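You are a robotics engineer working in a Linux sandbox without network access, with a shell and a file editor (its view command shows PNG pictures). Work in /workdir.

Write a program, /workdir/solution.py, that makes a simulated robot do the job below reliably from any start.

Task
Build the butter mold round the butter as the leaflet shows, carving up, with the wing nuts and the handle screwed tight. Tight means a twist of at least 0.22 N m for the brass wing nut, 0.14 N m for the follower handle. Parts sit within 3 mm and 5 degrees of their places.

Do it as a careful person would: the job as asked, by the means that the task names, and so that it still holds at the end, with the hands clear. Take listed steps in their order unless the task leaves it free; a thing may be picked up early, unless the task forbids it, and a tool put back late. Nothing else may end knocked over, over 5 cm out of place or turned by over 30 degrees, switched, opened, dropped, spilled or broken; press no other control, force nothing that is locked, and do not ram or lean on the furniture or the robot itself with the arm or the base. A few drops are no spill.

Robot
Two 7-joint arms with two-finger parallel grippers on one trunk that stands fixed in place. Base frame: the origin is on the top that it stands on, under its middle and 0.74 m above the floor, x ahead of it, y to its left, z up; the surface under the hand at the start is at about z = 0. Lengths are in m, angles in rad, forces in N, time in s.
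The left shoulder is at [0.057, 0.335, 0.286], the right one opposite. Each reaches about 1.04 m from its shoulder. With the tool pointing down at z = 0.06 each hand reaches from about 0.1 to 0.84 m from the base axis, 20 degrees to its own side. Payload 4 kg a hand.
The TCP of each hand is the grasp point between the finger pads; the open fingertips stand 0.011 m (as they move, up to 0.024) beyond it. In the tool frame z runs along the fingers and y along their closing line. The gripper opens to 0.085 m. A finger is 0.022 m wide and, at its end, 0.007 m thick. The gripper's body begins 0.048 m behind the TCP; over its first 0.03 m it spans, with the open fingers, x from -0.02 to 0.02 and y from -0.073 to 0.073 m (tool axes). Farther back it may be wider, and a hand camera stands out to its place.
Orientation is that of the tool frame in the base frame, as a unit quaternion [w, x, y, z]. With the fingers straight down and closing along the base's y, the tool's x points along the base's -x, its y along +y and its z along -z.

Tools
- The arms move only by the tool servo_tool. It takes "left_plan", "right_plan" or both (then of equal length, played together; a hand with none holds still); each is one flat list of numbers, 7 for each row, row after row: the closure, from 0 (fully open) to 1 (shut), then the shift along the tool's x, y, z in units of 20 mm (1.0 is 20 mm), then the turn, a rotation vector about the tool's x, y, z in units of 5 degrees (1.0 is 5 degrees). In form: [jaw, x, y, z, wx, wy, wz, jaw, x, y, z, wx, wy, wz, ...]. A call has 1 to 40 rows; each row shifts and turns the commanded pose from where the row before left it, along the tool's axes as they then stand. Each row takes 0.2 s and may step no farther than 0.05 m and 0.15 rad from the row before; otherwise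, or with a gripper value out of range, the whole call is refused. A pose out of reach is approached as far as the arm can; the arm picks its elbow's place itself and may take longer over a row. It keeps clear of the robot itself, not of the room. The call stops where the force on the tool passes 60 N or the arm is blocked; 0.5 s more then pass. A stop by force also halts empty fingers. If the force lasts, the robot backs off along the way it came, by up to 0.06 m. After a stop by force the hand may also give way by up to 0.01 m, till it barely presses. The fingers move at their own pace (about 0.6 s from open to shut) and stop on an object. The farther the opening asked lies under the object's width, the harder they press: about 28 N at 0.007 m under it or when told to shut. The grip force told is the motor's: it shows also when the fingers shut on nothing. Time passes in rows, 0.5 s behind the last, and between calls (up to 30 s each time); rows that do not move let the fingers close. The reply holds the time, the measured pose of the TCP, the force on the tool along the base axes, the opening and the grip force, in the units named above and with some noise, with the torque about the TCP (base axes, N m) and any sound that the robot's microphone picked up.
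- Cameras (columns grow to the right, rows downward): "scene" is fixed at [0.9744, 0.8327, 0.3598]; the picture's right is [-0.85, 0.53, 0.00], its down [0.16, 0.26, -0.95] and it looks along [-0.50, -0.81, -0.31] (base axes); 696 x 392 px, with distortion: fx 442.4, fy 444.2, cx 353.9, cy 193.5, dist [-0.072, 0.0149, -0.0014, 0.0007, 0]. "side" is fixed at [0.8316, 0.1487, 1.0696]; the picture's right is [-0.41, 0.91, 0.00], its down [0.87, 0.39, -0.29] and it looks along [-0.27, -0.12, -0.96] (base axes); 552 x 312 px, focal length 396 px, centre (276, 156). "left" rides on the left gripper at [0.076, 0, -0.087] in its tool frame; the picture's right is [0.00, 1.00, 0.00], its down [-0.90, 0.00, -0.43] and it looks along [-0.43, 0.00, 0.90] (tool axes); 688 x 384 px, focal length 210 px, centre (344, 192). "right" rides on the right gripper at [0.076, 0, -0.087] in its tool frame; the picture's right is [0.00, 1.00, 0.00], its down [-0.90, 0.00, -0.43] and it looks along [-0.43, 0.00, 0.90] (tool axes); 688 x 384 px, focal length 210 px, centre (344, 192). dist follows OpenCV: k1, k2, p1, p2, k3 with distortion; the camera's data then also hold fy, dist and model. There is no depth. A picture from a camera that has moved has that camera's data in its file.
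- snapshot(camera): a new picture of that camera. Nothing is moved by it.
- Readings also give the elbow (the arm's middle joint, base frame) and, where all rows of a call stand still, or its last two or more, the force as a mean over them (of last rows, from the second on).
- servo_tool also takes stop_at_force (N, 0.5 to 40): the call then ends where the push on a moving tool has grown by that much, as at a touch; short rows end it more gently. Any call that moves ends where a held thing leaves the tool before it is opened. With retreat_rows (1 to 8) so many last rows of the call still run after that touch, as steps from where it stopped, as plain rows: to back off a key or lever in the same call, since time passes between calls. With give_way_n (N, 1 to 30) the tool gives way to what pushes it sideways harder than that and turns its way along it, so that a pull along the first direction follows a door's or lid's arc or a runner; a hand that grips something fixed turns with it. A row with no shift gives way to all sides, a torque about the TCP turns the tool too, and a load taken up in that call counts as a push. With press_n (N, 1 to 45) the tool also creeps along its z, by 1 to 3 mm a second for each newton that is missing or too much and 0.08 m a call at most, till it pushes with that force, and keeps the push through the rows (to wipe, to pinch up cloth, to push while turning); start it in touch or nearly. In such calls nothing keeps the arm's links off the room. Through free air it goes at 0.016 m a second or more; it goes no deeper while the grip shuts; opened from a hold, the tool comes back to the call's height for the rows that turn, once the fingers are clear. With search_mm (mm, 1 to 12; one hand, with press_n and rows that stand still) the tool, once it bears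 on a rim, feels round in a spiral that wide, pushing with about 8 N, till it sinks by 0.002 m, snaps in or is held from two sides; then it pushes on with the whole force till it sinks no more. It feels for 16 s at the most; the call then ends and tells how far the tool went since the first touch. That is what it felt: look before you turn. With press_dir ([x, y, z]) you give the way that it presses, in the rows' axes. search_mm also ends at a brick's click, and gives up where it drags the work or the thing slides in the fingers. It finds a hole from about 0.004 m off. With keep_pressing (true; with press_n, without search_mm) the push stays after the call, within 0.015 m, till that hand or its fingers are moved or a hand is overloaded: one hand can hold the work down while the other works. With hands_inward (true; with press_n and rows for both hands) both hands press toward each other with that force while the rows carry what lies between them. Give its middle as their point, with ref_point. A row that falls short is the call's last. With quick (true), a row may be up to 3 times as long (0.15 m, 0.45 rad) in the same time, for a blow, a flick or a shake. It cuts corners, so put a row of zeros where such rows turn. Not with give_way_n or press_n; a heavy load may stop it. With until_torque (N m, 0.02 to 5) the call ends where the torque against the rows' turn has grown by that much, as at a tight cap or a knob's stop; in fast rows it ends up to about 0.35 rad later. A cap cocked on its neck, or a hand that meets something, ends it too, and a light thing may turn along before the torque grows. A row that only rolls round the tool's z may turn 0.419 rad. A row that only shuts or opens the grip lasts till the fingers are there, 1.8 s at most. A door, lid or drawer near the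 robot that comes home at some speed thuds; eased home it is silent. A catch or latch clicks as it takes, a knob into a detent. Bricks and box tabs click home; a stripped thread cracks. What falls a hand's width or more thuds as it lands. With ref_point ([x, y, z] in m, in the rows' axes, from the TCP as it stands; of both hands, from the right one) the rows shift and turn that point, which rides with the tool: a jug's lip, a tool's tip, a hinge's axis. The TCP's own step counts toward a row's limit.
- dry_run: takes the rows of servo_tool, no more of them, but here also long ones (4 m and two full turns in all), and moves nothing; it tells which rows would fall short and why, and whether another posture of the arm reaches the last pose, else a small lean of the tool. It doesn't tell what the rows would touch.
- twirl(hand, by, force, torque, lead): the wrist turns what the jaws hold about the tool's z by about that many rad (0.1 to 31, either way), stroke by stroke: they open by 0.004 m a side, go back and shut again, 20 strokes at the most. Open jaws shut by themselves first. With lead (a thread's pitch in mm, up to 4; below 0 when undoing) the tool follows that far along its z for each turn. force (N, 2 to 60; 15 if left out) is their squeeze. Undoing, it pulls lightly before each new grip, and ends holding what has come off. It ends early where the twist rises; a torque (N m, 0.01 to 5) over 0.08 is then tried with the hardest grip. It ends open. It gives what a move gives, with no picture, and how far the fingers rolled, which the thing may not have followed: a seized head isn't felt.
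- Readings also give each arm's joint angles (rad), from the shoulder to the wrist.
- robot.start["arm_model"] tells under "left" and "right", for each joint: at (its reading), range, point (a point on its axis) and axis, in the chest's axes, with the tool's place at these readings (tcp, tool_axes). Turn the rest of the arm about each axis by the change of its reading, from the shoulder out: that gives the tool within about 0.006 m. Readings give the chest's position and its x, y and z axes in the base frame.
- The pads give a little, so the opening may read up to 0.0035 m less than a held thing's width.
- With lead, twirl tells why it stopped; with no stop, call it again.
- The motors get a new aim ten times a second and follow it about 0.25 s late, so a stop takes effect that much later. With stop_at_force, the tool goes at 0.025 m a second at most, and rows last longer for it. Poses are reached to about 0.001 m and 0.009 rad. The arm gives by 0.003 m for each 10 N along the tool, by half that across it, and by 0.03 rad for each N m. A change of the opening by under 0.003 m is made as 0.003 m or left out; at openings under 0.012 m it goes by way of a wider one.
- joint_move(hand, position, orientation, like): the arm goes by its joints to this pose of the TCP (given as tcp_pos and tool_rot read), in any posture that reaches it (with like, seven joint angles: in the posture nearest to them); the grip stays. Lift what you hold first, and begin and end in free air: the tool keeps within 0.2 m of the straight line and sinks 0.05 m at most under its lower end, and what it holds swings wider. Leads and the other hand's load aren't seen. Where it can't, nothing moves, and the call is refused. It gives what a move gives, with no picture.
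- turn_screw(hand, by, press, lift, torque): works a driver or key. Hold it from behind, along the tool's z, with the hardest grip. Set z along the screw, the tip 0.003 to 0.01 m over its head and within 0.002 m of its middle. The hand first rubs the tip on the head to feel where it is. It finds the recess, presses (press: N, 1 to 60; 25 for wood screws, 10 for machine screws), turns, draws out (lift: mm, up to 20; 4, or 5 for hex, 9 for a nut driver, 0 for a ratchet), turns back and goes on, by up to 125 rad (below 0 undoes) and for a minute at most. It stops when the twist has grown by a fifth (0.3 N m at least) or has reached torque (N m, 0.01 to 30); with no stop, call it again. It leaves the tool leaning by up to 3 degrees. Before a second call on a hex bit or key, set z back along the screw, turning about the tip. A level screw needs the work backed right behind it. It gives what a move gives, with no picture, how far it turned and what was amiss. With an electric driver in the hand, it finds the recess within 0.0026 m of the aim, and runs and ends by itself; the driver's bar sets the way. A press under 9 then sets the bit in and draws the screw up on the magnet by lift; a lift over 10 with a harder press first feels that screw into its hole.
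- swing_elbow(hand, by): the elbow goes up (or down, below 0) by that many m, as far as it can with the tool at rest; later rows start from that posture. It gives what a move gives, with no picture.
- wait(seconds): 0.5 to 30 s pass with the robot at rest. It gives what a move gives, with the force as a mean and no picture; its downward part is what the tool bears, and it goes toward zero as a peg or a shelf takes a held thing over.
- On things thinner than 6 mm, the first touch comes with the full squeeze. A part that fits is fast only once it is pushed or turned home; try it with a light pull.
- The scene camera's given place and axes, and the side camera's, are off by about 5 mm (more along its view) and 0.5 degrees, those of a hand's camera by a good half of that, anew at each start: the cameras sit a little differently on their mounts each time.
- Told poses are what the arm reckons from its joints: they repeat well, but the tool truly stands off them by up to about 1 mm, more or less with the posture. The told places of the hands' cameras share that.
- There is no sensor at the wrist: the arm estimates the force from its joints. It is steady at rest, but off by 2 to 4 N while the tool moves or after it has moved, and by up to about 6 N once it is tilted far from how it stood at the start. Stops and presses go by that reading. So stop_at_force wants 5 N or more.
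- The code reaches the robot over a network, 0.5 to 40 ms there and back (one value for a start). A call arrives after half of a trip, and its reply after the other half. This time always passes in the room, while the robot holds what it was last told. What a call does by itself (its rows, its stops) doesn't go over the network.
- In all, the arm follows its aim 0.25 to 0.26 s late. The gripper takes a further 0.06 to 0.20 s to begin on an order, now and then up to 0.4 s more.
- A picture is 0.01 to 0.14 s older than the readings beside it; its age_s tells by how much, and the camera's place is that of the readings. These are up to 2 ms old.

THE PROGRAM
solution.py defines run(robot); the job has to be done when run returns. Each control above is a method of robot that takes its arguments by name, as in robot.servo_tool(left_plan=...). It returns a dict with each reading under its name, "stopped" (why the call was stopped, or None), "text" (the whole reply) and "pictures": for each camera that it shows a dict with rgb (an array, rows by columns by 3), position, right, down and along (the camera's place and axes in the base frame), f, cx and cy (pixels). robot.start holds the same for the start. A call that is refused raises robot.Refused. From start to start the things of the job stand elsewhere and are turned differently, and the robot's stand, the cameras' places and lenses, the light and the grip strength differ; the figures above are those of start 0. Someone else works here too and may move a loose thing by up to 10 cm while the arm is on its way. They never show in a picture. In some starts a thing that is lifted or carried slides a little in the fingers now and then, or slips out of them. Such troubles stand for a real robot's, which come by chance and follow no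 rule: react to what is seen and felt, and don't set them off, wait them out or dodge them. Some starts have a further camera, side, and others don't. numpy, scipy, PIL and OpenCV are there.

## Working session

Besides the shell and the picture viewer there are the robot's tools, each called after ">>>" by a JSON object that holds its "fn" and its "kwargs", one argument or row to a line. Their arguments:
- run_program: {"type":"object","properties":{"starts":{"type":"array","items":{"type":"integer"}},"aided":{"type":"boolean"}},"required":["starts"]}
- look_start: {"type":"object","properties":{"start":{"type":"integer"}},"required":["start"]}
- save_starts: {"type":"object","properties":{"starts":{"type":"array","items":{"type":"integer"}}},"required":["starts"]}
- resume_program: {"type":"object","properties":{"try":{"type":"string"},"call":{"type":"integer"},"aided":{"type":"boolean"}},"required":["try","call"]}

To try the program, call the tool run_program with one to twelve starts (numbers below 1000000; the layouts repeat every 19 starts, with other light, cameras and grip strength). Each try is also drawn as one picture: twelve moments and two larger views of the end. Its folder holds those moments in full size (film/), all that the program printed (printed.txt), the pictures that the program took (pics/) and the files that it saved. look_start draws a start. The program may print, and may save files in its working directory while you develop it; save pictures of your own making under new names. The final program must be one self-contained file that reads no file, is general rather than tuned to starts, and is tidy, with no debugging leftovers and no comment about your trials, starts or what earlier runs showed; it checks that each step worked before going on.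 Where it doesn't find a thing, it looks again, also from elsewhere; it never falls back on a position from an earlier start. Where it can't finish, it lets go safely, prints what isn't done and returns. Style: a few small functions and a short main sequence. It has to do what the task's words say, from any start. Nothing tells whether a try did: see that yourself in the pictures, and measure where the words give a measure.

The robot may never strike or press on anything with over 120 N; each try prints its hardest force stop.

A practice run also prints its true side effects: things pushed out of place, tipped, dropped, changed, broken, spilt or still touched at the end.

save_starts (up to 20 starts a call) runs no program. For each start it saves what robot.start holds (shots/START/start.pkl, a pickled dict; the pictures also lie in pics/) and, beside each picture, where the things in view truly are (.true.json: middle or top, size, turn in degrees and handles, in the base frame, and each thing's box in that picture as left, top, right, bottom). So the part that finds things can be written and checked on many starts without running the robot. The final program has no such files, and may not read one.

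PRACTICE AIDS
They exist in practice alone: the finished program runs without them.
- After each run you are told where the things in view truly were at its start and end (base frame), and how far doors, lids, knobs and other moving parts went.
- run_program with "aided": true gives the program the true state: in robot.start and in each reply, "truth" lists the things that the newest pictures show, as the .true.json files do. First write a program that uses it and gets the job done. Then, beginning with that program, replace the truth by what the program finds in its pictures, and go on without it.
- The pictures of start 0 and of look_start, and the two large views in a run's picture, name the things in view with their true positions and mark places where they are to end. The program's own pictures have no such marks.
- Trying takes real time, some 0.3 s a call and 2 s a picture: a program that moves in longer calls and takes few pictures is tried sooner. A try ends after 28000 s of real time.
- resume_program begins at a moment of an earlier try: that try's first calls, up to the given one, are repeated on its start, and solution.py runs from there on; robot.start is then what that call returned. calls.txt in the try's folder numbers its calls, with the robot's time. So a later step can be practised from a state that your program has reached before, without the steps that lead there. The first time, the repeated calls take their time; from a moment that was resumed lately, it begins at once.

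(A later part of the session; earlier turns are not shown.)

```bash
cd /workdir && cat src/e_steps.py
```

```text
# ---------------------------------------------------------------- picking up

LYING = frame(roll=90)


class Grip:
    """A way to hold a part: the width between the pads, the fingertips' pose in the part's frame,
    and whether they have to feel for the floor first."""

    def __init__(self, width, tips, off_floor=False):
        self.width, self.open, self.off_floor = width, min(width + 12, 85), off_floor
        self.pose = tips @ frame(z=-finger_reach(width))


@functools.cache
def grips(kind):
    """The ways to hold an upright part from above, the better ones first."""
    width, tip_height, yaw, offsets = {
        "plate": (56, 3, 0, (25, -25, 35, -35)),
        "butter": (52, 30, 0, (0, 12, -12, 24, -24)),
        "side board": (12, 73, 0, (0,)),
        "end board": (65, 58, 90, (0,)),
        "yoke": (18, 19, 0, (0,)),
        "wing nut": (4.2, 11, 0, (0,)),
        "follower": (56, 8, 0, (0,)),
        "handle": (32, 31, 0, (0,)),
    }[kind]
    turns = range(0, 360, 30) if kind == "handle" else (0, 180)
    return [Grip(width, tool_at(x, 0, tip_height, yaw + turn)) for x in offsets for turn in turns]


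def ease(bench, arm, thing, pose, grip):
    """How much room the hand has round a part at a pose, less the arm's strain and the grip's failures."""
    tool = raised(pose @ grip.pose, 5 * grip.off_floor)
    room = min(bench.clearance(hand_shape(round(opening)), tool, thing) for opening in (grip.width, grip.open))
    return min(room, 4) - 4 * arm.strain(tool) - 2 * bench.failed_grips.count(grip)


def best(options, merit):
    """The option with the most merit; of equal ones the first."""
    merits = np.array([merit(option) for option in options])
    log("best", len(merits), merits.max(), np.argmax(merits - .01 * np.arange(len(merits))))
    return options[np.argmax(merits - .01 * np.arange(len(merits)))]


def grasp_frame(thing):
    """The part's pose; one that lies is taken as rolled till its x is level, as the pads will roll it."""
    if thing.upright:
        return thing.pose
    axis = thing.pose[:3, 2]
    rise = np.degrees(np.arcsin(axis[2])) if thing.kind == "handle" else 0
    return frame(*thing.pose[:3, 3], heading(axis) + 90, roll=90 - rise)


def pinch(arm, width):
    """A light hold, taken anew if the thing has given way under it."""
    for squeeze in (2.8, 3.7, 4.6):
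        arm.work_fingers(width + 3.5)
        arm.work_fingers(width - squeeze)
        arm.work_fingers(width - squeeze)
        log("pinch", arm.opening, arm.read("finger_force"))
        if arm.read("finger_force") > 3:
            return


def pick(bench, arm, thing, grip):
    """Looks at the part once more from just above, takes it and lifts it."""
    arm.set_opening(max(grip.open, 50))
    view = bench.look_from(arm, raised(grasp_frame(thing) @ grip.pose, 45))
    was = thing.pose
    score = refit([thing], [view], bench.things, freedom(thing) * (.1, .1, .1, 1, 1, .15), frame(*thing.middle))
    log("pick", thing.kind, to_twist(thing.pose), to_twist(inv(was) @ thing.pose), score)
    if score < .35:
        bench.forget(thing)
        raise Trouble(f"the {thing.kind} is not where it was")
    tool = grasp_frame(thing) @ grip.pose
    arm.set_opening(grip.open)
    arm.move(raised(tool, arm.aim[2, 3] - tool[2, 3]))
    gap = arm.feel_to(raised(tool, 20), raised(tool, -12 * grip.off_floor)) - 12 * grip.off_floor
    log("pick gap", gap, to_twist(inv(tool) @ arm.tool))
    bench.failed_grips.append(grip)
    if gap > 3 + 2.5 * grip.off_floor:
        raise Trouble(f"the fingers met something at the {thing.kind}")
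    if grip.off_floor:
        tool = arm.tool
        arm.move(raised(tool, 1.5))
    if thing.kind == "butter":
        pinch(arm, grip.width)
    else:
        arm.work_fingers(grip.width - 8)
    off = to_twist(inv(arm.tool) @ tool) * (1, 0, not grip.off_floor, 0, 1, 0)
    arm.held, arm.grip, arm.in_hand, arm.origin = thing, grip, from_twist(off) @ inv(grip.pose), thing.pose
    log("width", arm.opening, arm.read("finger_force"))
    if not arm.gripping:
        raise Trouble(f"the fingers did not close on the {thing.kind}")
    bench.failed_grips.pop()
    arm.move(raised(arm.aim, 40))


def refit_held(bench, arm, view):
    """Measures how the part sits in the fingers, where it may have slid or tipped."""
    slides = [frame(x, 0, z, pitch=pitch) for x, z, pitch in [(4, 0, 0), (-4, 0, 0), (0, 6, 0), (0, 0, 6), (0, 0, -6)]]
    axes = view.tool @ frame(z=finger_reach(arm.opening) - 5)
    was = arm.in_hand
    score = refit([arm.held], [view], bench.things, (1, .15, 1, .05, .5, .1), axes, slides, .15)
    arm.in_hand = inv(view.tool) @ arm.held.pose
    log("held", to_twist(inv(axes) @ view.tool @ arm.in_hand @ inv(was) @ inv(view.tool) @ axes), score, arm.opening)


def let_go(arm, opening):
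    """Opens the fingers and draws them back along themselves and up."""
    arm.work_fingers(opening)
    if arm.held:
        arm.held.pose, arm.held = arm.tool @ arm.in_hand, None
    back = arm.aim @ frame(z=-25)
    arm.move(back, raised(back, 35))


# ---------------------------------------------------------------- standing up a part that lies

def lying_tips(along, depth, yaw, tilt=0):
    return inv(LYING) @ tool_at(0, -along, 0, yaw, tilt) @ frame(z=depth)


@functools.cache
def raising_grips(kind):
    """Grips from which the hand, by tilting back, can stand the part up; each with the lean left at setting down."""
    if kind == "wing nut":
        return [(Grip(36, inv(LYING) @ tool_at(0, -along, -8, 90, tilt) @ frame(x=-11), off_floor=True), 30 - tilt)
                for tilt, along in [(10, 18), (10, 22), (7, 25)]]
    return [(Grip(32, lying_tips(37, depth, 90, tilt)), lean)
            for depth in (8, 5) for tilt, lean in [(35, 0), (28, 2), (20, 5), (12, 8)]]


@functools.cache
def shifting_grips(kind):
    """Grips from straight above on a part that lies: across it, or from end to end."""
    across, lengthwise = {
        "wing nut": ([(36, along, 8) for along in (14, 21, 8, 24)], [(19, 9.5, 5)]),
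        "handle": ([(32, 37, 7), (32, 46, 7), (32, 37, 4), (26, 6, 6), (26, -2, 6)], [(53, 26.5, 7), (53, 26.5, 4)]),
    }[kind]
    ways = [*itertools.product(lengthwise, (0, 180), (0, 6, -6)), *itertools.product(across, (90, 270), (0,))]
    return [Grip(width, lying_tips(along, depth, yaw) @ frame(x), off_floor=depth == 8) for (width, along, depth), yaw, x in ways]


def bare_place(bench, arm, attitudes, taker):
    """A place clear of the mold and of clutter, within the taker's reach, to set down what the arm holds."""
    middle = (560, 180 * arm.sign) if taker is arm else (480, bench.base.middle[1] + 160 * arm.sign)
    view = bench.look_from(arm, tool_at(middle[0] - 20, middle[1], 200, 180, -10))
    view.clear *= view.free_of([arm.held])
    overhang = arm.held.shape.high[0] - 9 if arm.held.shape.high[0] > 30 else 0
    ways = []
    for x, y, attitude in itertools.product(range(-100, 101, 20), range(160, -161, -20), attitudes):
        spot = middle[0] + x, middle[1] + y * arm.sign
        place = frame(*spot, bench.floor((*spot, 0)))
        feet = [apply(place, along * attitude[:3, 0]) for along in {-overhang, 0, overhang}]
        if taker.reaches(place) and bench.base.shape.distance(apply(inv(bench.base.pose), feet)).min() > 90 - overhang:
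            mess = max(2 * clutter(view, foot, 12) + clutter(view, foot, 24) + clutter(view, foot, 36) for foot in feet)
            ways.append((mess + (place[2, 3] < TRAY_FLOOR), place @ attitude))
    ways.sort(key=lambda way: way[0] + arm.strain(way[1] @ arm.grip.pose))
    mess, place = best(ways[:40], lambda way: ease(bench, arm, arm.held, raised(way[1], 5), arm.grip) - 4 * way[0])
    log("set down at", mess, to_twist(place), tool_numbers(place @ arm.grip.pose), arm.posture(place @ arm.grip.pose))
    return place


def set_right(bench, thing):
    """Stands up a part that lies; where the hand has no room for that, lays it on a bare spot first."""
    if thing.kind not in ("wing nut", "handle"):
        raise Trouble(f"the {thing.kind} has fallen over")
    arm, lying = bench.arm_for(thing), grasp_frame(thing)
    ways = raising_grips(thing.kind)
    if thing.kind == "wing nut" and thing.pose[2, 2] < -.3:  # It rests on its wings, and first has to lie on its hub.
        ways = [(ways[-1][0], ways[-1][1] + 35)]
    grip, lean = best(ways, lambda way: ease(bench, arm, thing, lying, way[0]) - way[1] / 40)
    attitudes = [frame(yaw=90 - turn * arm.sign, roll=lean) for turn in (105, 90, 120)]
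    if ease(bench, arm, thing, lying, grip) < 1:
        grip = best(shifting_grips(thing.kind), lambda grip: ease(bench, arm, thing, lying, grip))
        attitudes = [frame(yaw=turn * arm.sign - heading(lying[:, 2])) @ frame(*-lying[:3, 3]) @ lying for turn in (45, 15, 75)]
    attitudes = [raised(attitude, -apply(attitude, thing.shape.points)[:, 2].min()) for attitude in attitudes]
    pick(bench, arm, thing, grip)
    set_down(bench, arm, bare_place(bench, arm, attitudes, arm))


def set_down(bench, arm, place):
    """The hand travels with its fingers down and slants only over the place."""
    down = place @ inv(arm.in_hand)
    x, y, z, yaw = tool_numbers(down)[:4]
    arm.travel(tool_at(x, y, z + 70, yaw), bench.headroom)
    arm.move(raised(down, 70), raised(down, 20))
    gap = arm.feel_to(raised(down, -5))
    log("down gap", gap - 5, arm.read("joint angles"), arm.read("elbow"))
    let_go(arm, arm.grip.open + 2)
    arm.move(tool_at(*raised(arm.aim, 30)[:3, 3], yaw))


def pass_on(bench, thing, taker):
    """Sets a part down where the other arm can take it."""
    arm = bench.other(taker)
    pick(bench, arm, thing, best(grips(thing.kind), lambda grip: ease(bench, arm, thing, thing.pose, grip)))
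    set_down(bench, arm, bare_place(bench, arm, [frame(yaw=yaw) for yaw in range(0, 360, 45)], taker))


def fetch(bench, kind, seat):
    """A loose part of that kind, seen standing upright, and an arm that reaches both it and its seat."""
    for _ in range(8):
        thing = bench.find(kind)
        near = bench.arm_for(thing)
        arm = max((near, bench.other(near)), key=lambda arm: arm.reaches(seat))
        if not thing.upright:
            set_right(bench, thing)
        elif arm is near or arm.reaches(thing.pose):
            return thing, arm
        else:
            pass_on(bench, thing, arm)
    raise Trouble(f"the {kind} does not stay upright")


# ---------------------------------------------------------------- screwing

Thread = collections.namedtuple("Thread", "lead torque stiffness push")
FREE_RUN = 4.4


def twist_so_far(readings, stiffness):
    """The twist that best explains noisy (angle, torque) readings: none up to some angle, then rising steadily."""
    angles, torques = np.transpose(readings)
    ramps = stiffness * np.maximum(angles - angles[-1] + np.arange(100)[:, None], 0)
    return ramps[(torques - ramps).var(1).argmin(), -1]


def screw_tight(arm, thread):
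    """Turns by steps that shrink as the twist rises, with a new hold each half turn; false if it does not come tight.

    The torque reads true only just after a turn and is off anew each time, so small steps take a run-up and
    several readings have to agree. The push keeps the mold from turning along.
    """
    start, angle, twists, readings = arm.aim, 0, [0], [(-99, 0)] * 3

    def turned_to(angle, back, push=0.):
        return start @ frame(z=push + thread.lead * angle / 360, yaw=angle - back)

    for back in range(0, 3600, 180):
        arm.work_fingers(0)
        if arm.opening < 2:
            raise Trouble(f"the {arm.held.kind} came off its stud")
        while angle - back < (240 if twists[-1] > .12 else 170):
            step = np.clip(.7 * thread.torque - twists[-1], .01, .14) / thread.stiffness
            if thread.lead * angle / 360 < FREE_RUN:
                step = 90
            push = thread.push if twists[-1] > .1 else 2
            way = (0, step - 8, step) if step < 8 else np.linspace(0, step, int(step / 23) + 2)
            arm.play([turned_to(angle + more, back, push) for more in way])
            angle += step
            readings.append((angle, arm.read("torque")[2]))
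            twists.append(twist_so_far(readings, thread.stiffness))
            log("   at", angle, readings[-1][1], twists[-1], arm.opening, arm.read("force"), to_twist(inv(turned_to(angle, back)) @ arm.tool))
            if min(twists[-5:]) > thread.torque:
                return True
        arm.set_opening(50)
        arm.play([turned_to(angle, back + more) for more in (0, *np.linspace(0, 180, 9))])
        arm.aim = raised(arm.aim, .7 * (arm.tool[2, 3] - arm.aim[2, 3]))
    return False


# ---------------------------------------------------------------- adding a part to the mold

class Step(typing.NamedTuple):
    """A part's seat on its holder, and heights above that: where the part enters, is surely in, and is lowered to."""
    kind: str
    seat: np.ndarray
    entry: float
    inside: float = 3
    stop: float = -2
    thread: Thread = None
    holder: str = "base"


NUT_THREAD = Thread(lead=1, torque=.31, stiffness=.0062, push=4)
HANDLE_THREAD = Thread(lead=2, torque=.23, stiffness=.009, push=2)
LEAFLET = [
    Step("plate", frame(z=30), 7),
    Step("butter", frame(z=42), 6),
    Step("side board", frame(0, -35, 16), 14, 11.3, 8.5),
    Step("side board", frame(0, 35, 16, 180), 14, 11.3, 8.5),
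    Step("end board", frame(66.7, 0, 30, 90), 70, 18, 14),
    Step("end board", frame(-66.7, 0, 30, 90), 70, 18, 14),
    Step("yoke", frame(STUD_X, 0, 84, 90), 24),
    Step("yoke", frame(-STUD_X, 0, 84, 90), 24),
    Step("wing nut", frame(STUD_X, 0, 116), 8, 6.9, 3.2, NUT_THREAD),
    Step("wing nut", frame(-STUD_X, 0, 116), 8, 6.9, 3.2, NUT_THREAD),
    Step("follower", frame(z=94), 6),
    Step("handle", frame(z=16), 10, 8.9, 5.2, HANDLE_THREAD, "follower"),
]


def seat_of(bench, step):
    return bench.built(step.holder)[0].pose @ step.seat


def plan(bench, arm, thing, step):
    """The grip, and the step with its seat turned, that suit the hand at both ends."""
    seat = seat_of(bench, step)
    if step.thread:
        grip = best(grips(thing.kind), lambda grip: ease(bench, arm, thing, thing.pose, grip))
        turn = arm.posture(seat @ grip.pose)[3] + 110
    else:
        turns = (0,) if thing.kind == "side board" else (0, 180)
        grip, turn = best(list(itertools.product(grips(thing.kind), turns)),
                          lambda way: ease(bench, arm, thing, thing.pose, way[0])
                          + ease(bench, arm, thing, seat @ frame(z=max(0, step.stop), yaw=way[1]), way[0]))
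    return grip, step._replace(seat=step.seat @ frame(yaw=turn))


def measure(bench, arm):
    """Measures the held part and the mold in one picture; false if the mold is not there."""
    view = arm.look()
    if not arm.gripping:
        raise Trouble(f"the {arm.held.kind} slipped out")
    refit_held(bench, arm, view)
    return bench.mold_agrees([view])


def hover(bench, arm, step):
    """Brings the held part to just over its seat."""
    for _ in range(3):
        over = raised(seat_of(bench, step), step.entry + 12) @ inv(arm.in_hand)
        height = max(0, bench.headroom + arm.lowest(over) - over[2, 3])
        arm.travel(raised(over, height), bench.headroom)
        if not measure(bench, arm):
            bench.find_mold(arm)
            continue
        over = raised(seat_of(bench, step), step.entry + 12) @ inv(arm.in_hand)
        if height < 20 or arm.feel_to(raised(over, height), over) < 3 and measure(bench, arm):
            return
    raise Trouble(f"the way to the {step.kind}'s seat is not clear")


def lower(arm, seat, step):
    """Lowers the held part into a seat, feeling for the way in if it lands on an edge; false if it stays stuck."""
    tool = seat @ inv(arm.in_hand)
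    bottom = (seat @ arm.grip.pose)[2, 3] + step.stop
    arm.settle(raised(tool, step.entry + 3), apply(seat, (0, 0, step.entry + 3)))
    for attempt in range(3):
        arm.feel_to(raised(arm.aim, min(0, bottom - arm.tool[2, 3])), force=TOUCH + 3 * attempt)
        height = arm.tool[2, 3] - max(tool[2, 3], bottom - step.stop)
        log("lowered", height, arm.tool[2, 3] - bottom, arm.read("force"))
        if not arm.gripping:
            raise Trouble(f"the {arm.held.kind} slipped out")
        if height < step.inside:
            return True
        if height > step.entry - 1.5 and step.kind != "side board":  # Its fingers would follow it into the butter.
            arm.play([arm.aim] * 2, press_n=8, search_mm=3)
            arm.rest()
            log("searched", to_twist(inv(tool) @ arm.tool))
            if step.thread:
                return True
    return False


def put_in(bench, arm, step):
    """Carries the held part into its seat. If it slips out right over that, the hand follows it down."""
    try:
        for _ in range(3):
            hover(bench, arm, step)
            if lower(arm, seat_of(bench, step), step):
                return
        raise Trouble(f"the {step.kind} does not go in")
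    except Trouble:
        tool = raised(seat_of(bench, step), step.inside) @ arm.grip.pose
        if arm.gripping or np.linalg.norm((arm.tool - tool)[:2, 3]) > 10:
            raise
        log("slipped over the seat")
        arm.work_fingers(arm.grip.open)
        arm.feel_to(raised(tool, 0 if step.thread else step.entry))


def sits(bench, thing, views):
    """Whether the pictures show the part within 3 mm and 5 degrees of its seat."""
    step, seat = thing.step, seat_of(bench, thing.step)
    if step.thread:
        seat = seat @ frame(yaw=heading(inv(seat) @ thing.pose[:, 0]))
    thing.pose = seat
    score = refit([thing], views, bench.things, (1, 1, .15, .1, .1, 1), seat, [frame(x) for x in (0, 3, -3)])
    off = to_twist(inv(seat) @ thing.pose)
    log("sits", thing.kind, off, score)
    return score > .3 and np.linalg.norm(off[:3]) < 3 and np.linalg.norm(off[3:5 if step.thread else 6]) < 5


def pressed_home(bench, arm, board, shove):
    """Presses on a board, and shoves it along itself by its top; true if that top is as low as it should be."""
    seat, opening = seat_of(bench, board.step), max(0, arm.grip.width - 35)
    x, y, _, yaw = tool_numbers(seat @ arm.grip.pose)[:4]
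    top = tool_at(x, y, WALL_TOP + finger_reach(opening), yaw)
    arm.work_fingers(opening)
    gap = arm.feel_to(raised(top, 18), raised(top, -4)) - 4
    log("pressed", gap, shove)
    if shove:
        arm.move(raised(arm.aim, -2.5), frame(*1.2 * shove * seat[:3, 0]) @ raised(arm.aim, -2.5))
    arm.move(raised(arm.aim, 10))
    let_go(arm, 50)
    board.pose = raised(seat, gap)
    return gap < 2.5


def seated(bench, arm, thing):
    """Checks a part that was just let go, looking again from round about if in doubt."""
    for again in (False, True):
        views = bench.circle(arm, thing.middle, 230, (-90, 0, 90)) if again else [arm.look()]
        if bench.mold_agrees(views) and sits(bench, thing, views):
            if thing.kind != "plate" or any(carving_shows(view, thing) for view in views):
                return True
    return False


def board_seated(bench, arm, thing):
    """A board slides the last of its way by itself, and an end board has play to either side."""
    step, off = thing.step, 0
    for _ in range(4):
        if not pressed_home(bench, arm, thing, -off):
            return False
        in_place = seated(bench, arm, thing)
        off = (inv(seat_of(bench, step)) @ thing.pose)[0, 3]
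        if not 1.4 < abs(off) < 6 or step.kind == "side board":
            break
    return in_place


def add_part(bench, step):
    thing, arm = fetch(bench, step.kind, seat_of(bench, step))
    grip, step = plan(bench, arm, thing, step)
    thing.step = step
    pick(bench, arm, thing, grip)
    put_in(bench, arm, step)
    arm.origin = None
    tight = step.thread and screw_tight(arm, step.thread)
    if "board" in step.kind:
        arm.work_fingers(grip.width + 1.5)
    let_go(arm, 50 if step.thread else grip.open)
    in_place = (board_seated if "board" in step.kind else seated)(bench, arm, thing)
    if not (in_place or tight):
        raise Trouble(f"the {step.kind} is not in its seat")
    if step.thread and not tight:
        bench.faults.append(f"the {step.kind} does not come tight")
    if step.kind in ("plate", "side board"):
        thing.pose = seat_of(bench, step)
    bench.loose.remove(thing)
    bench.mold.append(thing)


def free_hands(bench):
    """Puts back what a hand still holds, unless that is in its seat, and lifts the hands."""
    for arm in bench.arms:
        with contextlib.suppress(Trouble):
            if arm.held and not arm.gripping:
                bench.forget(arm.held)
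            elif arm.held and arm.origin is not None:
                arm.travel(raised(arm.origin, 30) @ inv(arm.in_hand), bench.headroom)
                lower(arm, arm.origin, Step(arm.held.kind, arm.origin, 15))
        with contextlib.suppress(Trouble):
            if arm.held or arm.aim[2, 3] < bench.headroom:
                let_go(arm, max(arm.opening, arm.grip.open if arm.grip else 0))


def do(bench, step):
    bench.failed_grips.clear()
    for _ in range(8):
        try:
            return add_part(bench, step)
        except Trouble as trouble:
            print(f"Setback: {trouble}.")
            log("SETBACK", trouble)
            free_hands(bench)
    raise Trouble(f"the {step.kind} could not be added")


def inspect(bench):
    """A last look round the finished mold; the plate and the butter are hidden in it."""
    views = bench.circle(bench.arms[0], apply(bench.base.pose, (0, 0, 80)), 230, (-110, -40, 40, 110))
    bench.mold_agrees(views)
    bench.faults += [f"a {thing.kind} is not seen in its seat" for thing in bench.mold[3:] if not sits(bench, thing, views)]


def run(robot):
    bench, to_do = Bench(robot), list(LEAFLET)
    try:
        bench.set_up()
        while to_do:
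            do(bench, to_do[0])
            to_do.pop(0)
        inspect(bench)
    except Trouble as trouble:
        bench.faults += [str(trouble)] + [f"no {step.kind} added" for step in to_do]
    free_hands(bench)
    for arm in bench.arms:
        with contextlib.suppress(Trouble):
            bench.withdraw(arm)
    print("Not done: " + "; ".join(bench.faults) + "." if bench.faults else "The mold is built and screwed tight.")
```

```bash
cd /workdir && cat ed.py && cat dev.py && cat mk.py && cat build.py && cat dv.py && cat t_hunt.py && cat t_h2.py t_h3.py && ls runs | tail -20
```

```text
E_='src/e_steps.py';D='src/d_bench.py';B='src/b_vision.py';C='src/c_arm.py';A='src/a_geometry.py'
def sub(f,a,b):
    s=open(f).read(); assert s.count(a)==1,(f,a,s.count(a)); open(f,'w').write(s.replace(a,b))
def between(f,a,b,new):
    s=open(f).read(); i=s.index(a); j=s.index(b,i); open(f,'w').write(s[:i]+new+s[j:])
# ---------------------------------------------------------------- DEV ONLY
import pickle, base64, traceback, zlib
np.set_printoptions(precision=2, suppress=True, linewidth=220)
_N = [0, 0]; _VIEWS = []; _B = [None]; _T = [None]
def log(*a):
    with open("log.txt", "a") as f:
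        print(_N[0], '%d' % _N[1], *[round(float(x), 2) if isinstance(x, (float, np.floating)) else x for x in a], file=f)
class _Robot:
    def __init__(s, r): s.r = r; s.start = r.start; s.Refused = r.Refused
    def __getattr__(s, name):
        def f(**k):
            out = getattr(s.r, name)(**k); _N[0] += 1; _N[1] = out.get('t', _N[1])
            side = k.get("hand") or ("left" if "left_plan" in k else "right" if "right_plan" in k else None)
            with open("calls.log", "a") as fh:
                print(_N[0], name, {a: (len(b) // 7 if "plan" in a else b) for a, b in k.items()}, file=fh, end=" ")
                if side and side + "_tcp_pos" in out:
                    print("p", np.array(out[side + "_tcp_pos"]) * 1000, "F", out[side + "_force"], "T", out[side + "_torque"], "w", round(out[side + "_grip_width"] * 1000, 1), out[side + "_finger_force"],
                          "q7", out[side + "_joint angles"][6], "STOP " + str(out["stopped"]) if out["stopped"] else "", file=fh, end="")
                print(file=fh)
            if name == "snapshot": _T[0] = out.get("truth")
            with open("texts.log", "a") as fh: print("==", _N[0], name, "\n", out.get("text"), file=fh)
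            return out
        return f
def _flat(t):
    return dict(vars(t)) | dict(step=t.step and (*t.step[:5], t.step[5] and tuple(t.step[5]), t.step[6]))
def _state(b):
    return dict(n=_N[0], arms=[{k: v for k, v in vars(a).items() if k not in ("robot", "reading", "held", "grip")} | {"held": b.things.index(a.held) if a.held else None} for a in b.arms],
                loose=[_flat(t) for t in b.loose], mold=[_flat(t) for t in b.mold], rest={k: v for k, v in vars(b).items() if k not in ("arms", "loose", "mold", "failed_grips")})
def _thing(d):
    t = Thing(d["kind"], d["pose"]); vars(t).update(d); t.step = d.get("step") and Step(*d["step"][:5], d["step"][5] and Thread(*d["step"][5]), d["step"][6]); return t
def _restore(b, st):
    b.loose, b.mold = [list(map(_thing, st[k])) for k in ("loose", "mold")]; vars(b).update(st["rest"]); _N[0] = st["n"]
    for a, d in zip(b.arms, st["arms"]):
        vars(a).update(d); a.held = None if d["held"] is None else b.things[d["held"]]
_look = Arm.look
def _logged_look(self):
    v = _look(self)
    pic = dict(v.picture); pic["rgb"] = cv2.imencode(".png", pic["rgb"])[1]
    with open("views.pkl", "ab") as f: pickle.dump(dict(n=_N[0], side=self.side, picture=pic, tool=v.tool, opening=self.opening, state=_state(_B[0]), truth=_T[0]), f)
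    return v
Arm.look = _logged_look
RESUME = None
def run(robot):
    robot = _Robot(robot)
    if "pictures" not in robot.start or "left" not in robot.start["pictures"] or RESUME:
        robot.start = dict(robot.start); robot.start["pictures"] = {s: dict(position=np.zeros(3), right=[1, 0, 0], down=[0, 1, 0], along=[0, 0, 1]) for s in ("left", "right")}
        if "left_tcp_pos" not in robot.start: robot.start.update({k: v for k, v in robot.r.wait(seconds=.5).items() if k != "pictures"}); extra = 1
        else: extra = 0
    bench = _B[0] = Bench(robot); first = 0
    if RESUME:
        first, st = pickle.loads(zlib.decompress(base64.b64decode(RESUME))); _restore(bench, st); _N[0] += extra
    STEPS = [lambda b: b.set_up()] + [lambda b, s=s: do(b, s) for s in LEAFLET] + [inspect]
    try:
        for i in range(first, min(len(STEPS), LAST)):
            log("STEP", i); pickle.dump((i, _state(bench)), open(f"state{i}.pkl", "wb"))
            STEPS[i](bench)
        log("STEP", i + 1); pickle.dump((i + 1, _state(bench)), open(f"state{i + 1}.pkl", "wb"))
    except Exception as e:
        log(traceback.format_exc()); print("FAILED", repr(e))
    if LAST > 12:
        free_hands(bench)
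        for arm in bench.arms: bench.withdraw(arm)
    print(bench.faults)
LAST = 99
"""mk.py [run step] [LAST=n] [extra.py]: dev build; with run+step embeds that state for resume_program."""
import sys,subprocess,base64,zlib,pickle
args=sys.argv[1:];extra=[a for a in args if a.endswith('.py')];sets=[a for a in args if '=' in a];pos=[a for a in args if a not in extra+sets]
subprocess.run([sys.executable,'build.py','dev.py']+extra)
with open('solution.py','a') as f:
    for s in sets: f.write('\n'+s+'\n')
    if pos:
        raw=open(f'runs/{pos[0]}/state{pos[1]}.pkl','rb').read()
        f.write('\nRESUME=%r\n'%base64.b64encode(zlib.compress(raw)));print('resume at call',pickle.loads(raw)[1]['n'])
import py_compile;py_compile.compile('solution.py',doraise=True)
import glob,sys,re
parts=sorted(glob.glob('src/[a-z]_*.py'))
s='\n\n'.join(open(p).read().rstrip()+'\n' for p in parts)
open('core.py','w').write(s+'\n\nVERBOSE=[False]\ndef log(*a):\n    if VERBOSE[0]: print(*[round(float(x), 2) if isinstance(x, (float, np.floating)) else x for x in a])\n')
extras=sys.argv[1:]
if not extras: s=re.sub(r'(?m)^ *log\(.*\n','',s)
for extra in extras: s+='\n\n'+open(extra).read()
open('solution.py','w').write(s)
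print(len(s.splitlines()),'lines')
import pickle,cv2,numpy as np
from core import *
from mont import mont
from ds import draw
np.set_printoptions(precision=2,suppress=True,linewidth=200)
class Cam: pass
def thing(d):
    t=Thing(d['kind'],d['pose']);vars(t).update(d);return t
def views(run,only=None):
    out={}
    with open(f'runs/{run}/views.pkl','rb') as f:
        while True:
            try: e=pickle.load(f)
            except EOFError: break
            if only is not None and e["n"] not in only: continue
            st=e['state'];c=Cam();vars(c).update(st['arms'][e['side']=='right'])
            pic=e['picture'];pic['rgb']=cv2.imdecode(pic['rgb'],1)
            v=View(pic,e['tool'],e['opening'],c);v.mold=[thing(d) for d in st['mold']];v.loose=[thing(d) for d in st['loose']];v.things=v.mold+v.loose
            v.held=None if c.held is None else v.things[c.held];v.side=e['side'];v.n=e['n'];v.truth=e.get('truth');v.opening=e['opening'];out[e['n']]=v
    return out
def raw(v,scale=1,box=None):
    im=v.picture['rgb'][...,::-1]
    if box: im=im[box[1]:box[3],box[0]:box[2]]
    return cv2.resize(im,None,fx=scale,fy=scale,interpolation=cv2.INTER_CUBIC)
from dv import *
import sys,time,core
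from multiprocessing import Pool
CASES=[('034_start157','plate',(71,74,77,80),(472,-32),(404,8,28)),('034_start129','follower',(668,671,674,677),(468,29),(462,74,123)),
 ('034_start166','follower',(600,603,606,610),(472,83),(494,163,71)),('034_start158','yoke',(301,305,308,311),(478,448),(467,539,9)),
 ('031_start129','side board',None,(441,53),(441,52,71)),('034_start161','follower',-1,(480,0),(499,-29,107)),('034_start164','end board',(38,)*0+tuple(range(16,30)),(560,-300),(565,-349,39)),
 ('034_start168','side board',tuple(range(16,30)),(480,-250),(480,-300,46))]
import re
def pickviews(run,ns):
    if ns is None:
        V=views(run,range(160,185));return [V[n] for n in sorted(V)[:5]]
    if ns==-1:
        n=[int(l.split()[0]) for l in open(f'runs/{run}/log.txt') if 'STEP 13' in l][0];V=views(run,range(n+1,n+20));return list(V.values())
    V=views(run,ns)
    if ns[0]==16:
        later=list(views(run,range(52,62)).values())[0]
        cams={v.side:v.camera for v in views(run,range(52,95)).values()}
        for v in V.values(): v.things=later.things;v.mold=later.mold;v.camera=cams[v.side]
    return list(V.values())
def one(c):
    cv2.setNumThreads(1)
    run,kind,ns,pt,true=c;vs=pickviews(run,ns)
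    known=[t for t in vs[-1].things if (t.kind!=kind or t in vs[-1].mold and kind=='yoke' or kind.endswith('board') and np.linalg.norm(t.middle-true)>20 and (t.step is None or t in vs[-1].mold)) and t.kind!='handle']
    t0=time.process_time();PP=tumbled(kind,vs,pt,known);out=f'{run[4:]} {kind} {len(vs)}v {time.process_time()-t0:.0f}s'
    res=[]
    for p in PP:
        t=Thing(kind,p);d0=np.linalg.norm(t.middle-true);fit([t],vs,known,np.array([30,30,30,8,8,20]),frame(*t.middle))
        t.score=agreement([t],vs,known);res.append(t)
        t.note=f' [{len(res)}: {d0:.0f}>{np.linalg.norm(t.middle-true):.0f} t{np.degrees(np.arccos(t.pose[2,2])):.0f} {t.score:.2f}/{colour_agreement(t,vs):.2f}]'
    out+=''.join(t.note for t in sorted(res,key=lambda t:-t.score*min(1,.3+colour_agreement(t,vs)))[:3])
    t=max(res,key=lambda t:t.score*min(1,.3+colour_agreement(t,vs)))
    return out,cv2.resize(draw(vs[1],[t],2,40,known),(400,300))
if __name__=='__main__':
    if sys.argv[1:]: core.P[:]=eval(sys.argv[1])
    with Pool(2) as p: R=p.map(one,CASES)
    for o,_ in R: print(o)
    mont([i for _,i in R],4)
from t_hunt import *
TRUE={0:frame(404,8,28,-10,22),1:frame(462,74,123,76),2:frame(494,163,71,60,-98),3:frame(467,539,9,5,0,90),4:frame(441,52,71,-123),5:frame(499,-29,107,172),6:frame(565,-349,39,93),7:frame(480,-300,46,90)}
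def prep(i):
    run,kind,ns,pt,true=CASES[i];vs=pickviews(run,ns);sh=SHAPES[kind]
    known=[t for t in vs[-1].things if (t.kind!=kind or t in vs[-1].mold and kind=='yoke' or kind.endswith('board') and np.linalg.norm(t.middle-true)>20 and (t.step is None or t in vs[-1].mold)) and t.kind!='handle']
    res=[]
    for y,p,r in itertools.product((0,180) if i!=2 else (0,20,-20,180,200,160),(-7,0,7) if i else (0,-44),(-6,6) if i!=3 else (0,180)):
        T=TRUE[i];s=frame(*T[:3,3],y)@frame(*-T[:3,3])@T@frame(0,0,0,0,p,r)
        t=Thing(kind,s@frame(*-sh.middle));fit([t],vs,known,np.array([30,30,30,8,8,20]),frame(*t.middle),(7,5,3,2,1.5));t.score=agreement([t],vs,known)-.02*np.linalg.norm(t.middle-true);res.append(t)
    t=max(res,key=lambda t:t.score)
    return vs,known,t,pt,kind
if __name__=='__main__':
    cv2.setNumThreads(1)
    with Pool(2) as p: D=p.map(prep,range(8))
    pickle.dump(D,open('/tmp/hunt.pkl','wb'))
    ims=[]
    for vs,known,t,pt,kind in D:
        print(kind,t.middle.round(),round(t.score,2),[round(float(clue_scores(t.shape,t.pose[None,:3,:3],t.middle[None],vs,[clue_maps(kind,v,known,b) for v in vs])[0]),2) for b in (3.5,2,1)])
from t_h2 import *
D=pickle.load(open('/tmp/hunt.pkl','rb'))
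def one(i):
    vs,known,t,pt,kind=D[i];t0=time.process_time();PP=tumbled(kind,vs,pt,known);dt=time.process_time()-t0
    ds=[edge_distances(v,known) for v in vs];G=[Thing(kind,p) for p in PP]
    ok=[np.linalg.norm(g.middle-t.middle)<13 and abs(g.pose[:3,0]@t.pose[:3,0])>.97 for g in G]
    ghost=[g for g in G if np.linalg.norm(g.middle-t.middle)>30][:1] or [t]
    sc=lambda x:' '.join('%.2f'%clue_scores(t.shape,x.pose[None,:3,:3],x.middle[None],vs,[clue_maps(kind,v,d,b) for v,d in zip(vs,ds)])[0] for b in (4,2,1))
    return f'{i} {kind} {dt:.0f}s rank {np.flatnonzero(ok)[:2]} true {sc(t)} ghost {sc(ghost[0])} {ghost[0].middle.round()}'
if __name__=='__main__':
    cv2.setNumThreads(1)
    if sys.argv[1:]: core.P[:]=eval(sys.argv[1])
    with Pool(2) as p: print(*p.map(one,eval(sys.argv[2]) if sys.argv[2:] else range(8),1),sep='\n')
031_start125
031_start129
031_start131
031_start132
031_start141
031_start143
031_start148
033_start125
034_start129
034_start132
034_start141
034_start143
034_start157
034_start158
034_start159
034_start161
034_start163
034_start164
034_start166
034_start168
```

```bash
cd /workdir && grep -h -c SETBACK runs/03[14]_*/log.txt | tr '\n' ' '; echo; for d in runs/02[56]_* runs/03[14]_*; do echo "$d: $(grep SETBACK $d/log.txt | cut -d' ' -f1,4- | tr '\n' ';' | cut -c1-330)"; done
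```

```text
0 2 1 1 1 0 5 0 5 5 5 0 9 1 8 0 8 8 1 0 2 0 9 0 
runs/025_start100: 288 the right arm fell short;291 the right arm fell short;294 the right arm fell short;297 the right arm fell short;300 the right arm fell short;
runs/025_start101: 
runs/025_start102: 152 the right arm stopped in row 1 (right hand): the held thing left the tool; the commanded pose is now the measured one;518 the fingers met something at the wing nut;531 the fingers met something at the wing nut;
runs/025_start103: 285 the right arm fell short;288 the right arm fell short;291 the right arm fell short;294 the right arm fell short;297 the right arm fell short;
runs/026_start104: 
runs/026_start106: 271 the left arm fell short;292 the left arm fell short;312 the left arm fell short;333 the left arm fell short;354 the left arm fell short;
runs/026_start107: 
runs/026_start108: 
runs/026_start109: 181 the fingers did not close on the end board;192 the end board is not where it was;203 the end board is not where it was;214 the end board is not where it was;400 the left arm stopped in row 4 (left hand): the held thing left the tool; the commanded pose is now the measured one;411 the wing nut is not where it was;675 the left
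runs/026_start110: 451 the wing nut came off its stud;563 no wing nut is to be seen;673 no wing nut is to be seen;783 no wing nut is to be seen;893 no wing nut is to be seen;
runs/026_start111: 
runs/026_start122: 91 the fingers did not close on the butter;116 the butter slipped out;131 the fingers did not close on the butter;145 the fingers did not close on the butter;159 the fingers did not close on the butter;
runs/031_start114: 
runs/031_start115: 87 the butter is not where it was;625 the fingers did not close on the follower;
runs/031_start116: 96 the fingers did not close on the butter;
runs/031_start117: 579 the left arm stopped in row 2 (left hand): the held thing left the tool; the commanded pose is now the measured one;
runs/031_start118: 220 the right arm stopped in row 2 (right hand): the held thing left the tool; the commanded pose is now the measured one;
runs/031_start125: 
runs/031_start129: 172 the side board is not in its seat;213 the side board is not where it was;274 the side board is not where it was;311 the side board is not where it was;346 the side board is not where it was;
runs/031_start131: 
runs/031_start132: 431 the fingers met something at the wing nut;471 the left arm stopped in row 10 (left hand): the held thing left the tool; the commanded pose is now the measured one;586 the left arm stopped in row 20 (left hand): the held thing left the tool; the commanded pose is now the measured one;626 the fingers did not close on the wing 
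runs/031_start141: 112 the butter is not in its seat;221 the butter is not in its seat;230 the butter is not where it was;297 the butter is not where it was;335 the butter is not where it was;
runs/031_start143: 629 the fingers did not close on the follower;669 the fingers did not close on the follower;741 the fingers did not close on the follower;845 the fingers did not close on the follower;949 the fingers did not close on the follower;
runs/031_start148: 
runs/034_start129: 64 the left arm stopped in row 2 (left hand): the held thing left the tool; the commanded pose is now the measured one;792 the way to the handle's seat is not clear;848 the way to the handle's seat is not clear;904 the way to the handle's seat is not clear;960 the way to the handle's seat is not clear;981 the left arm stopped in
runs/034_start132: 470 the left arm stopped in row 21 (left hand): the held thing left the tool; the commanded pose is now the measured one;
runs/034_start141: 476 the fingers met something at the wing nut;605 no wing nut is to be seen;733 no wing nut is to be seen;861 no wing nut is to be seen;989 no wing nut is to be seen;1001 the fingers met something at the wing nut;1014 the fingers met something at the wing nut;1143 no wing nut is to be seen;
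runs/034_start143: 
runs/034_start157: 80 the plate is not in its seat;207 no plate is to be seen;371 the plate does not go in;442 the plate does not go in;510 the plate does not go in;583 the plate does not go in;651 the plate does not go in;724 the plate does not go in;
runs/034_start158: 274 the yoke is not where it was;397 no yoke is to be seen;525 no yoke is to be seen;653 no yoke is to be seen;781 no yoke is to be seen;909 no yoke is to be seen;1037 no yoke is to be seen;1165 no yoke is to be seen;
runs/034_start159: 426 the left arm stopped in row 8 (left hand): the held thing left the tool; the commanded pose is now the measured one;
runs/034_start161: 
runs/034_start163: 65 the left arm stopped in row 4 (left hand): the held thing left the tool; the commanded pose is now the measured one;523 the left arm stopped in row 1 (left hand): the held thing left the tool; the commanded pose is now the measured one;
runs/034_start164: 
runs/034_start166: 310 the wing nut is not where it was;592 the left arm stopped in row 9 (left hand): the held thing left the tool; the commanded pose is now the measured one;715 no follower is to be seen;831 no follower is to be seen;941 no follower is to be seen;1057 no follower is to be seen;1173 no follower is to be seen;1289 no follower is t
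runs/034_start168: 
```

```bash
cd /workdir && cat ends.py; OMP_NUM_THREADS=1 timeout 500 python ends.py runs/034_* 2>&1 | cut -c1-230 | head -60; cat lg.py tv.py ds.py
```

```text
"""ends.py runs: end boards' sideways offset (mold frame) at the start of steps 7, 9, 10, 11 and the end"""
import pickle,sys,numpy as np,re
from core import *
for run in sys.argv[1:]:
    steps={int(l.split()[3]):int(l.split()[0]) for l in open(f'runs/{run}/log.txt') if re.match(r'\d+ \d+ STEP',l)}
    if 11 not in steps: continue
    T={}
    with open(f'runs/{run}/views.pkl','rb') as f:
        while True:
            try: e=pickle.load(f)
            except EOFError: break
            T[e['n']]=e['truth']
    out=run[4:]+' '
    for s in (7,9,10,11,max(steps)):
        tr=T[max(n for n in T if n<=steps[s])]
        b=[t for t in tr if t['name']=='mold base'][0]
        side=[np.array(t['centre'])*1000 for t in tr if t['name'] in('side board','mold base','yoke') and t['centre'][2]>.055 ]
        Bp=frame(*np.array(b['centre'][:2])*1000,0,b['yaw'])
        e=sorted(apply(inv(Bp),np.array(t['centre'])*1000)[:2].round(1).tolist() for t in tr if t['name']=='end board')
        out+=' | '+' '.join('%4.1f'%p[1] for p in e)+' b%d,%d,%d'%(b['centre'][0]*1000%100,b['centre'][1]*1000%100,b['yaw']%10)
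    print(out)
Traceback (most recent call last):
  File "/workdir/ends.py", line 5, in <module>
    steps={int(l.split()[3]):int(l.split()[0]) for l in open(f'runs/{run}/log.txt') if re.match(r'\d+ \d+ STEP',l)}
                                                        ~~~~^^^^^^^^^^^^^^^^^^^^^^^
FileNotFoundError: [Errno 2] No such file or directory: 'runs/runs/034_start129/log.txt'
import sys,re
run=sys.argv[1];a=int(sys.argv[2]) if len(sys.argv)>2 else 0;b=int(sys.argv[3]) if len(sys.argv)>3 else 1e9
skip=sys.argv[4].split(',') if len(sys.argv)>4 else ['trials']
for l in open(f'runs/{run}/log.txt'):
    m=re.match(r'(\d+) (\d+) ',l)
    if m and a<=int(m[1])<=b and not any(k in l for k in skip): print(re.sub(r' +',' ',l).replace('[ ','[').replace('np.float64','').rstrip()[:190])
"""tv.py RUN from to kinds: truth of parts in the mold frame at each view (only when changed)"""
from dv import *
import sys
V=views(sys.argv[1]);a,b=int(sys.argv[2]),int(sys.argv[3]);kinds=sys.argv[4].split(',');last=None
for n,v in V.items():
    if a<=n<=b and v.truth:
        base=[t for t in v.truth if t['name']=='mold base']
        if not base: continue
        b_=base[0];Bp=frame(*np.array(b_['centre'][:2])*1000,0,b_['yaw'])
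        s=sorted((t['name'],[round(c*1000) for c in t['centre']],apply(inv(Bp),np.array(t['centre'])*1000).round(1).tolist(),t['yaw'],t['tilt']) for t in v.truth if any(k in t['name'] for k in kinds) and np.linalg.norm(np.array(t['centre'][:2])-b_['centre'][:2])<.11)
        if s!=last: print(n,[round(c*1000) for c in b_['centre'][:2]],b_['yaw'],*s)
        last=s
import pickle,glob,numpy as np,cv2,time
from core import *
from mont import mont
np.set_printoptions(precision=2,suppress=True,linewidth=200)
class Cam: pass
NAMES={'mold base':'base','carved plate':'plate','butter block':'butter','brass wing nut':'wing nut','follower board':'follower','follower handle':'handle','enamel tray':'tray'}
def loadset(run):
    log=pickle.load(open(run+'/log.pkl','rb'))[:16];cams={};V=[]
    def told(e):
        j=e['pic'];T=np.eye(4);T[:3,:3]=Rotation.from_matrix(np.array([j['right'],j['down'],j['along']]).T).as_matrix();T[:3,3]=j['position']*1000;return T
    for e in log:
        tool=np.eye(4);tool[:3,:3]=e['R'];tool[:3,3]=e['t']
        if e['hand'] not in cams:
            c=cams[e['hand']]=Cam();c.mount=inv(tool)@told(e);c.told=c.mount.copy();c.table_hue=26
        c=cams[e['hand']];tool[:3,:3]=(told(e)@inv(c.told))[:3,:3]
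        v=View(e['pic'],tool,e['w']*1000,c);v.tag=e['tag'];v.hand=e['hand'];V.append(v)
    return V,cams
def draw(v,things,scale=2,crop=None,others=None):
    im=cv2.resize(v.picture['rgb'][...,::-1],None,fx=scale,fy=scale,interpolation=cv2.INTER_CUBIC);U=[]
    for t in things:
        P,u,n,o=visible_edges(v,t,others or things)
        if not len(P): continue
        e,c=edge_offsets(v,u,n,2);U.append(u)
        for a,b,k in zip(u,e,c): cv2.circle(im,tuple(((a+.5)*scale).astype(int)),1,(255,0,0) if abs(b)<.8 and k>12 else (0,0,255),-1)
    if crop and U:
        u=np.vstack(U);lo=(np.maximum(u.min(0)-crop,0)*scale).astype(int);hi=((u.max(0)+crop)*scale).astype(int);im=im[lo[1]:hi[1],lo[0]:hi[0]]
    return im
```

```bash
cd /workdir && OMP_NUM_THREADS=1 timeout 500 python ends.py $(cd runs; ls -d 034_* 031_*) 2>&1 | cut -c1-230 | head -60; python lg.py 034_start161 395 470 trials | cut -c1-150 | head -70
```

```text
start114  |  0.8 -0.2 b66,90,9 |  0.8 -0.2 b66,90,9 |  1.1 -0.5 b66,90,9 |  0.8 -1.2 b68,90,6 |  1.7 -1.2 b68,90,6
start115  |  0.8  0.2 b90,83,9 |  0.8  0.2 b90,83,9 | -1.4  0.3 b91,83,8 | -1.4 -0.7 b92,82,8 | -1.3 -0.7 b93,82,8
start116  | -0.0  0.5 b28,32,5 | -0.0  0.5 b28,32,5 |  1.3  0.0 b30,32,5 |  0.9 -0.4 b30,32,5 |  2.6 -0.4 b30,32,5
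start117  |  0.9 -2.3 b79,4,5 |  0.9 -2.3 b79,4,5 |  0.0 -2.7 b78,4,5 |  0.0 -2.7 b79,4,5 | -0.2 -2.0 b79,4,4
start118  |  1.0 -0.6 b29,51,2 |  1.0 -0.6 b29,51,2 | -0.3 -0.6 b29,51,2 |  0.4  0.4 b27,52,0 | -0.4 -0.9 b27,52,0
start131  |  1.1  0.7 b86,25,6 |  1.1  0.7 b86,25,6 | -0.0  0.9 b86,25,5 |  1.1  0.7 b87,24,6 | -0.0  1.4 b87,24,5
start143  | -0.6 -0.3 b31,61,8 |  0.3 -0.3 b31,61,8 |  0.3  0.6 b32,62,8 |  1.2  0.6 b31,61,8 |  1.2  0.6 b31,61,8
start148  | -1.1 -0.5 b68,31,7 | -1.1 -0.5 b68,31,7 | -1.1 -2.2 b68,31,7 | -0.3 -1.4 b70,31,7 | -0.9 -1.9 b70,31,7
start129  |  0.2  0.9 b68,31,7 |  0.2  0.9 b68,31,7 |  0.2 -1.4 b68,30,7 |  0.2 -1.4 b68,29,7 |  0.2 -1.4 b68,29,7
start132  | -0.6  0.6 b26,45,0 |  0.4  1.6 b27,43,0 | -0.2  1.2 b26,48,6 | -0.3  1.6 b21,48,4 | -0.3  1.6 b21,48,4
start143  | -0.6  0.1 b31,61,8 | -0.6  0.1 b31,61,8 | -0.6  0.6 b32,62,8 | -1.0 -0.3 b32,61,8 | -0.1  0.1 b32,62,8
start159  |  0.5  2.4 b84,41,1 |  0.5  2.4 b84,41,1 |  2.7  0.4 b86,42,1 |  1.7  3.9 b86,40,1 |  2.5  3.9 b86,40,1
start161  |  1.0  0.2 b98,72,3 |  1.0  0.2 b98,72,3 |  2.0  0.2 b99,71,3 |  2.0 -0.9 b0,71,3 |  0.7  0.3 b0,71,2
start163  | -0.7  0.7 b42,19,4 | -0.7  0.7 b42,19,4 | -0.7  0.7 b42,18,4 | -0.2  1.6 b43,18,4 |  0.2  0.7 b43,18,4
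start164  |  1.3  1.3 b57,89,0 |  1.3  1.3 b57,89,0 |  0.8  2.2 b57,89,0 |  1.5  2.5 b59,89,9 |  1.0  2.0 b58,89,9
start166  |  0.4  1.3 b59,44,0 |  0.4  1.3 b59,44,0 |  1.3  0.4 b59,43,0 |  0.9  1.8 b60,43,0 |  0.9  1.8 b60,43,0
start168  | -1.5  0.5 b47,3,3 | -1.5  0.5 b47,3,3 | -0.5  0.5 b47,3,3 | -0.5 -0.5 b48,2,3 | -0.4  0.5 b48,2,3
395 687 at 2210.35 0.46 0.33 4.3 [-1.3 1.7 10.1] [0.77 -0.96 0.17 0.15 -0.04 -0.98]
396 688 at 2211.97 0.36 0.34 4.3 [-0.5 1. 7.2] [0.76 -1.08 0.27 -0.2 0.03 -0.75]
397 689 at 2213.58 0.39 0.35 4.3 [0.1 -0.3 7.7] [0.83 -1.08 0.26 -0.07 -0.08 -1.08]
398 690 at 2215.19 0.47 0.36 4.3 [-0.3 1.3 9.4] [0.8 -1.1 0.26 -0.08 0.04 -0.97]
402 695 mold [-0.65 0.06 0.26 0.01 -0. -0.12] 0.62
402 695 sits wing nut [0.29 -0.12 0. 0. 0. 0.1 ] 0.51
402 695 STEP 10
408 709 found wing nut 0.6 [563.63 434.61 8.95] 161.65 90.94
408 709 best 3 -2.48 2
408 709 best 14 4.0 12
411 713 pick wing nut [560.17 423.88 7.52 18.78 116.49 118.98] [-0.1 -0.4 -1.27 -2.08 0.48 1.09] 0.74
413 717 pick gap -0.87 [0.35 0.48 0.87 0.03 0.16 -0.06]
415 719 width 35.6 29.3
419 724 best 40 4.0 0
419 724 set down at 0.0 [480. 340. 11.75 61.52 80.18 80.18] [503.18 346.21 26.61 -165. 0. 0. ] (array([335.56, 342. , 601.59]), (106.28126020087652), 
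422 731 down gap 0.29 [0.45 0.83 0.75 1.88 -0.81 0.76 0.5 ] [0.35 0.2 0.57]
431 745 found wing nut 0.69 [490.31 340.3 10.82] 105.94 94.35
431 745 best 3 3.5 0
434 750 pick wing nut [480.83 337.47 11.75 74.54 75.83 92.19] [-0.09 -0.64 0.13 -3.5 0.87 2.71] 0.83
436 754 pick gap -1.47 [0.31 -0.49 1.44 0.07 0.15 -0.06]
438 757 width 34.7 21.6
442 761 best 40 3.98 0
442 761 set down at 0.0 [620. 200. 6.46 19.89 -2.62 -14.85] [623.01 211.23 22.54 75. 60. -0. ] (array([420.39, 545.62, 314.83]), (53.31547473115384), 
445 771 down gap 2.58 [-0.27 1.34 -0.12 0.94 -0.76 1.5 2.35] [0.45 0.44 0.38]
454 785 found wing nut 0.82 [622.04 201.57 14.71] 1.03 0.0
454 785 best 2 4.0 1
457 790 pick wing nut [621.59 201.67 3.81 0. -0. 1. ] [-0.45 0.1 -0.02 0. -0. -0.03] 0.93
459 794 pick gap -0.7 [-0.38 -0.24 0.7 0.34 0.11 0.09]
460 795 width 4.0 33.4
464 800 held [0.11 0.01 0.07 0. 0. 0. ] 0.05 4.0
464 800 mold [-0.02 0.9 -0.35 -0.01 0. 0.11] 0.78
468 807 lowered 4.53 1.33 [1. 0.7 1.7]
470 810 at 90 0.19 0.19 4.0 [-2.2 3.5 7.8] [-0.24 -0.32 -1.93 0.02 0.21 -0.58]
```

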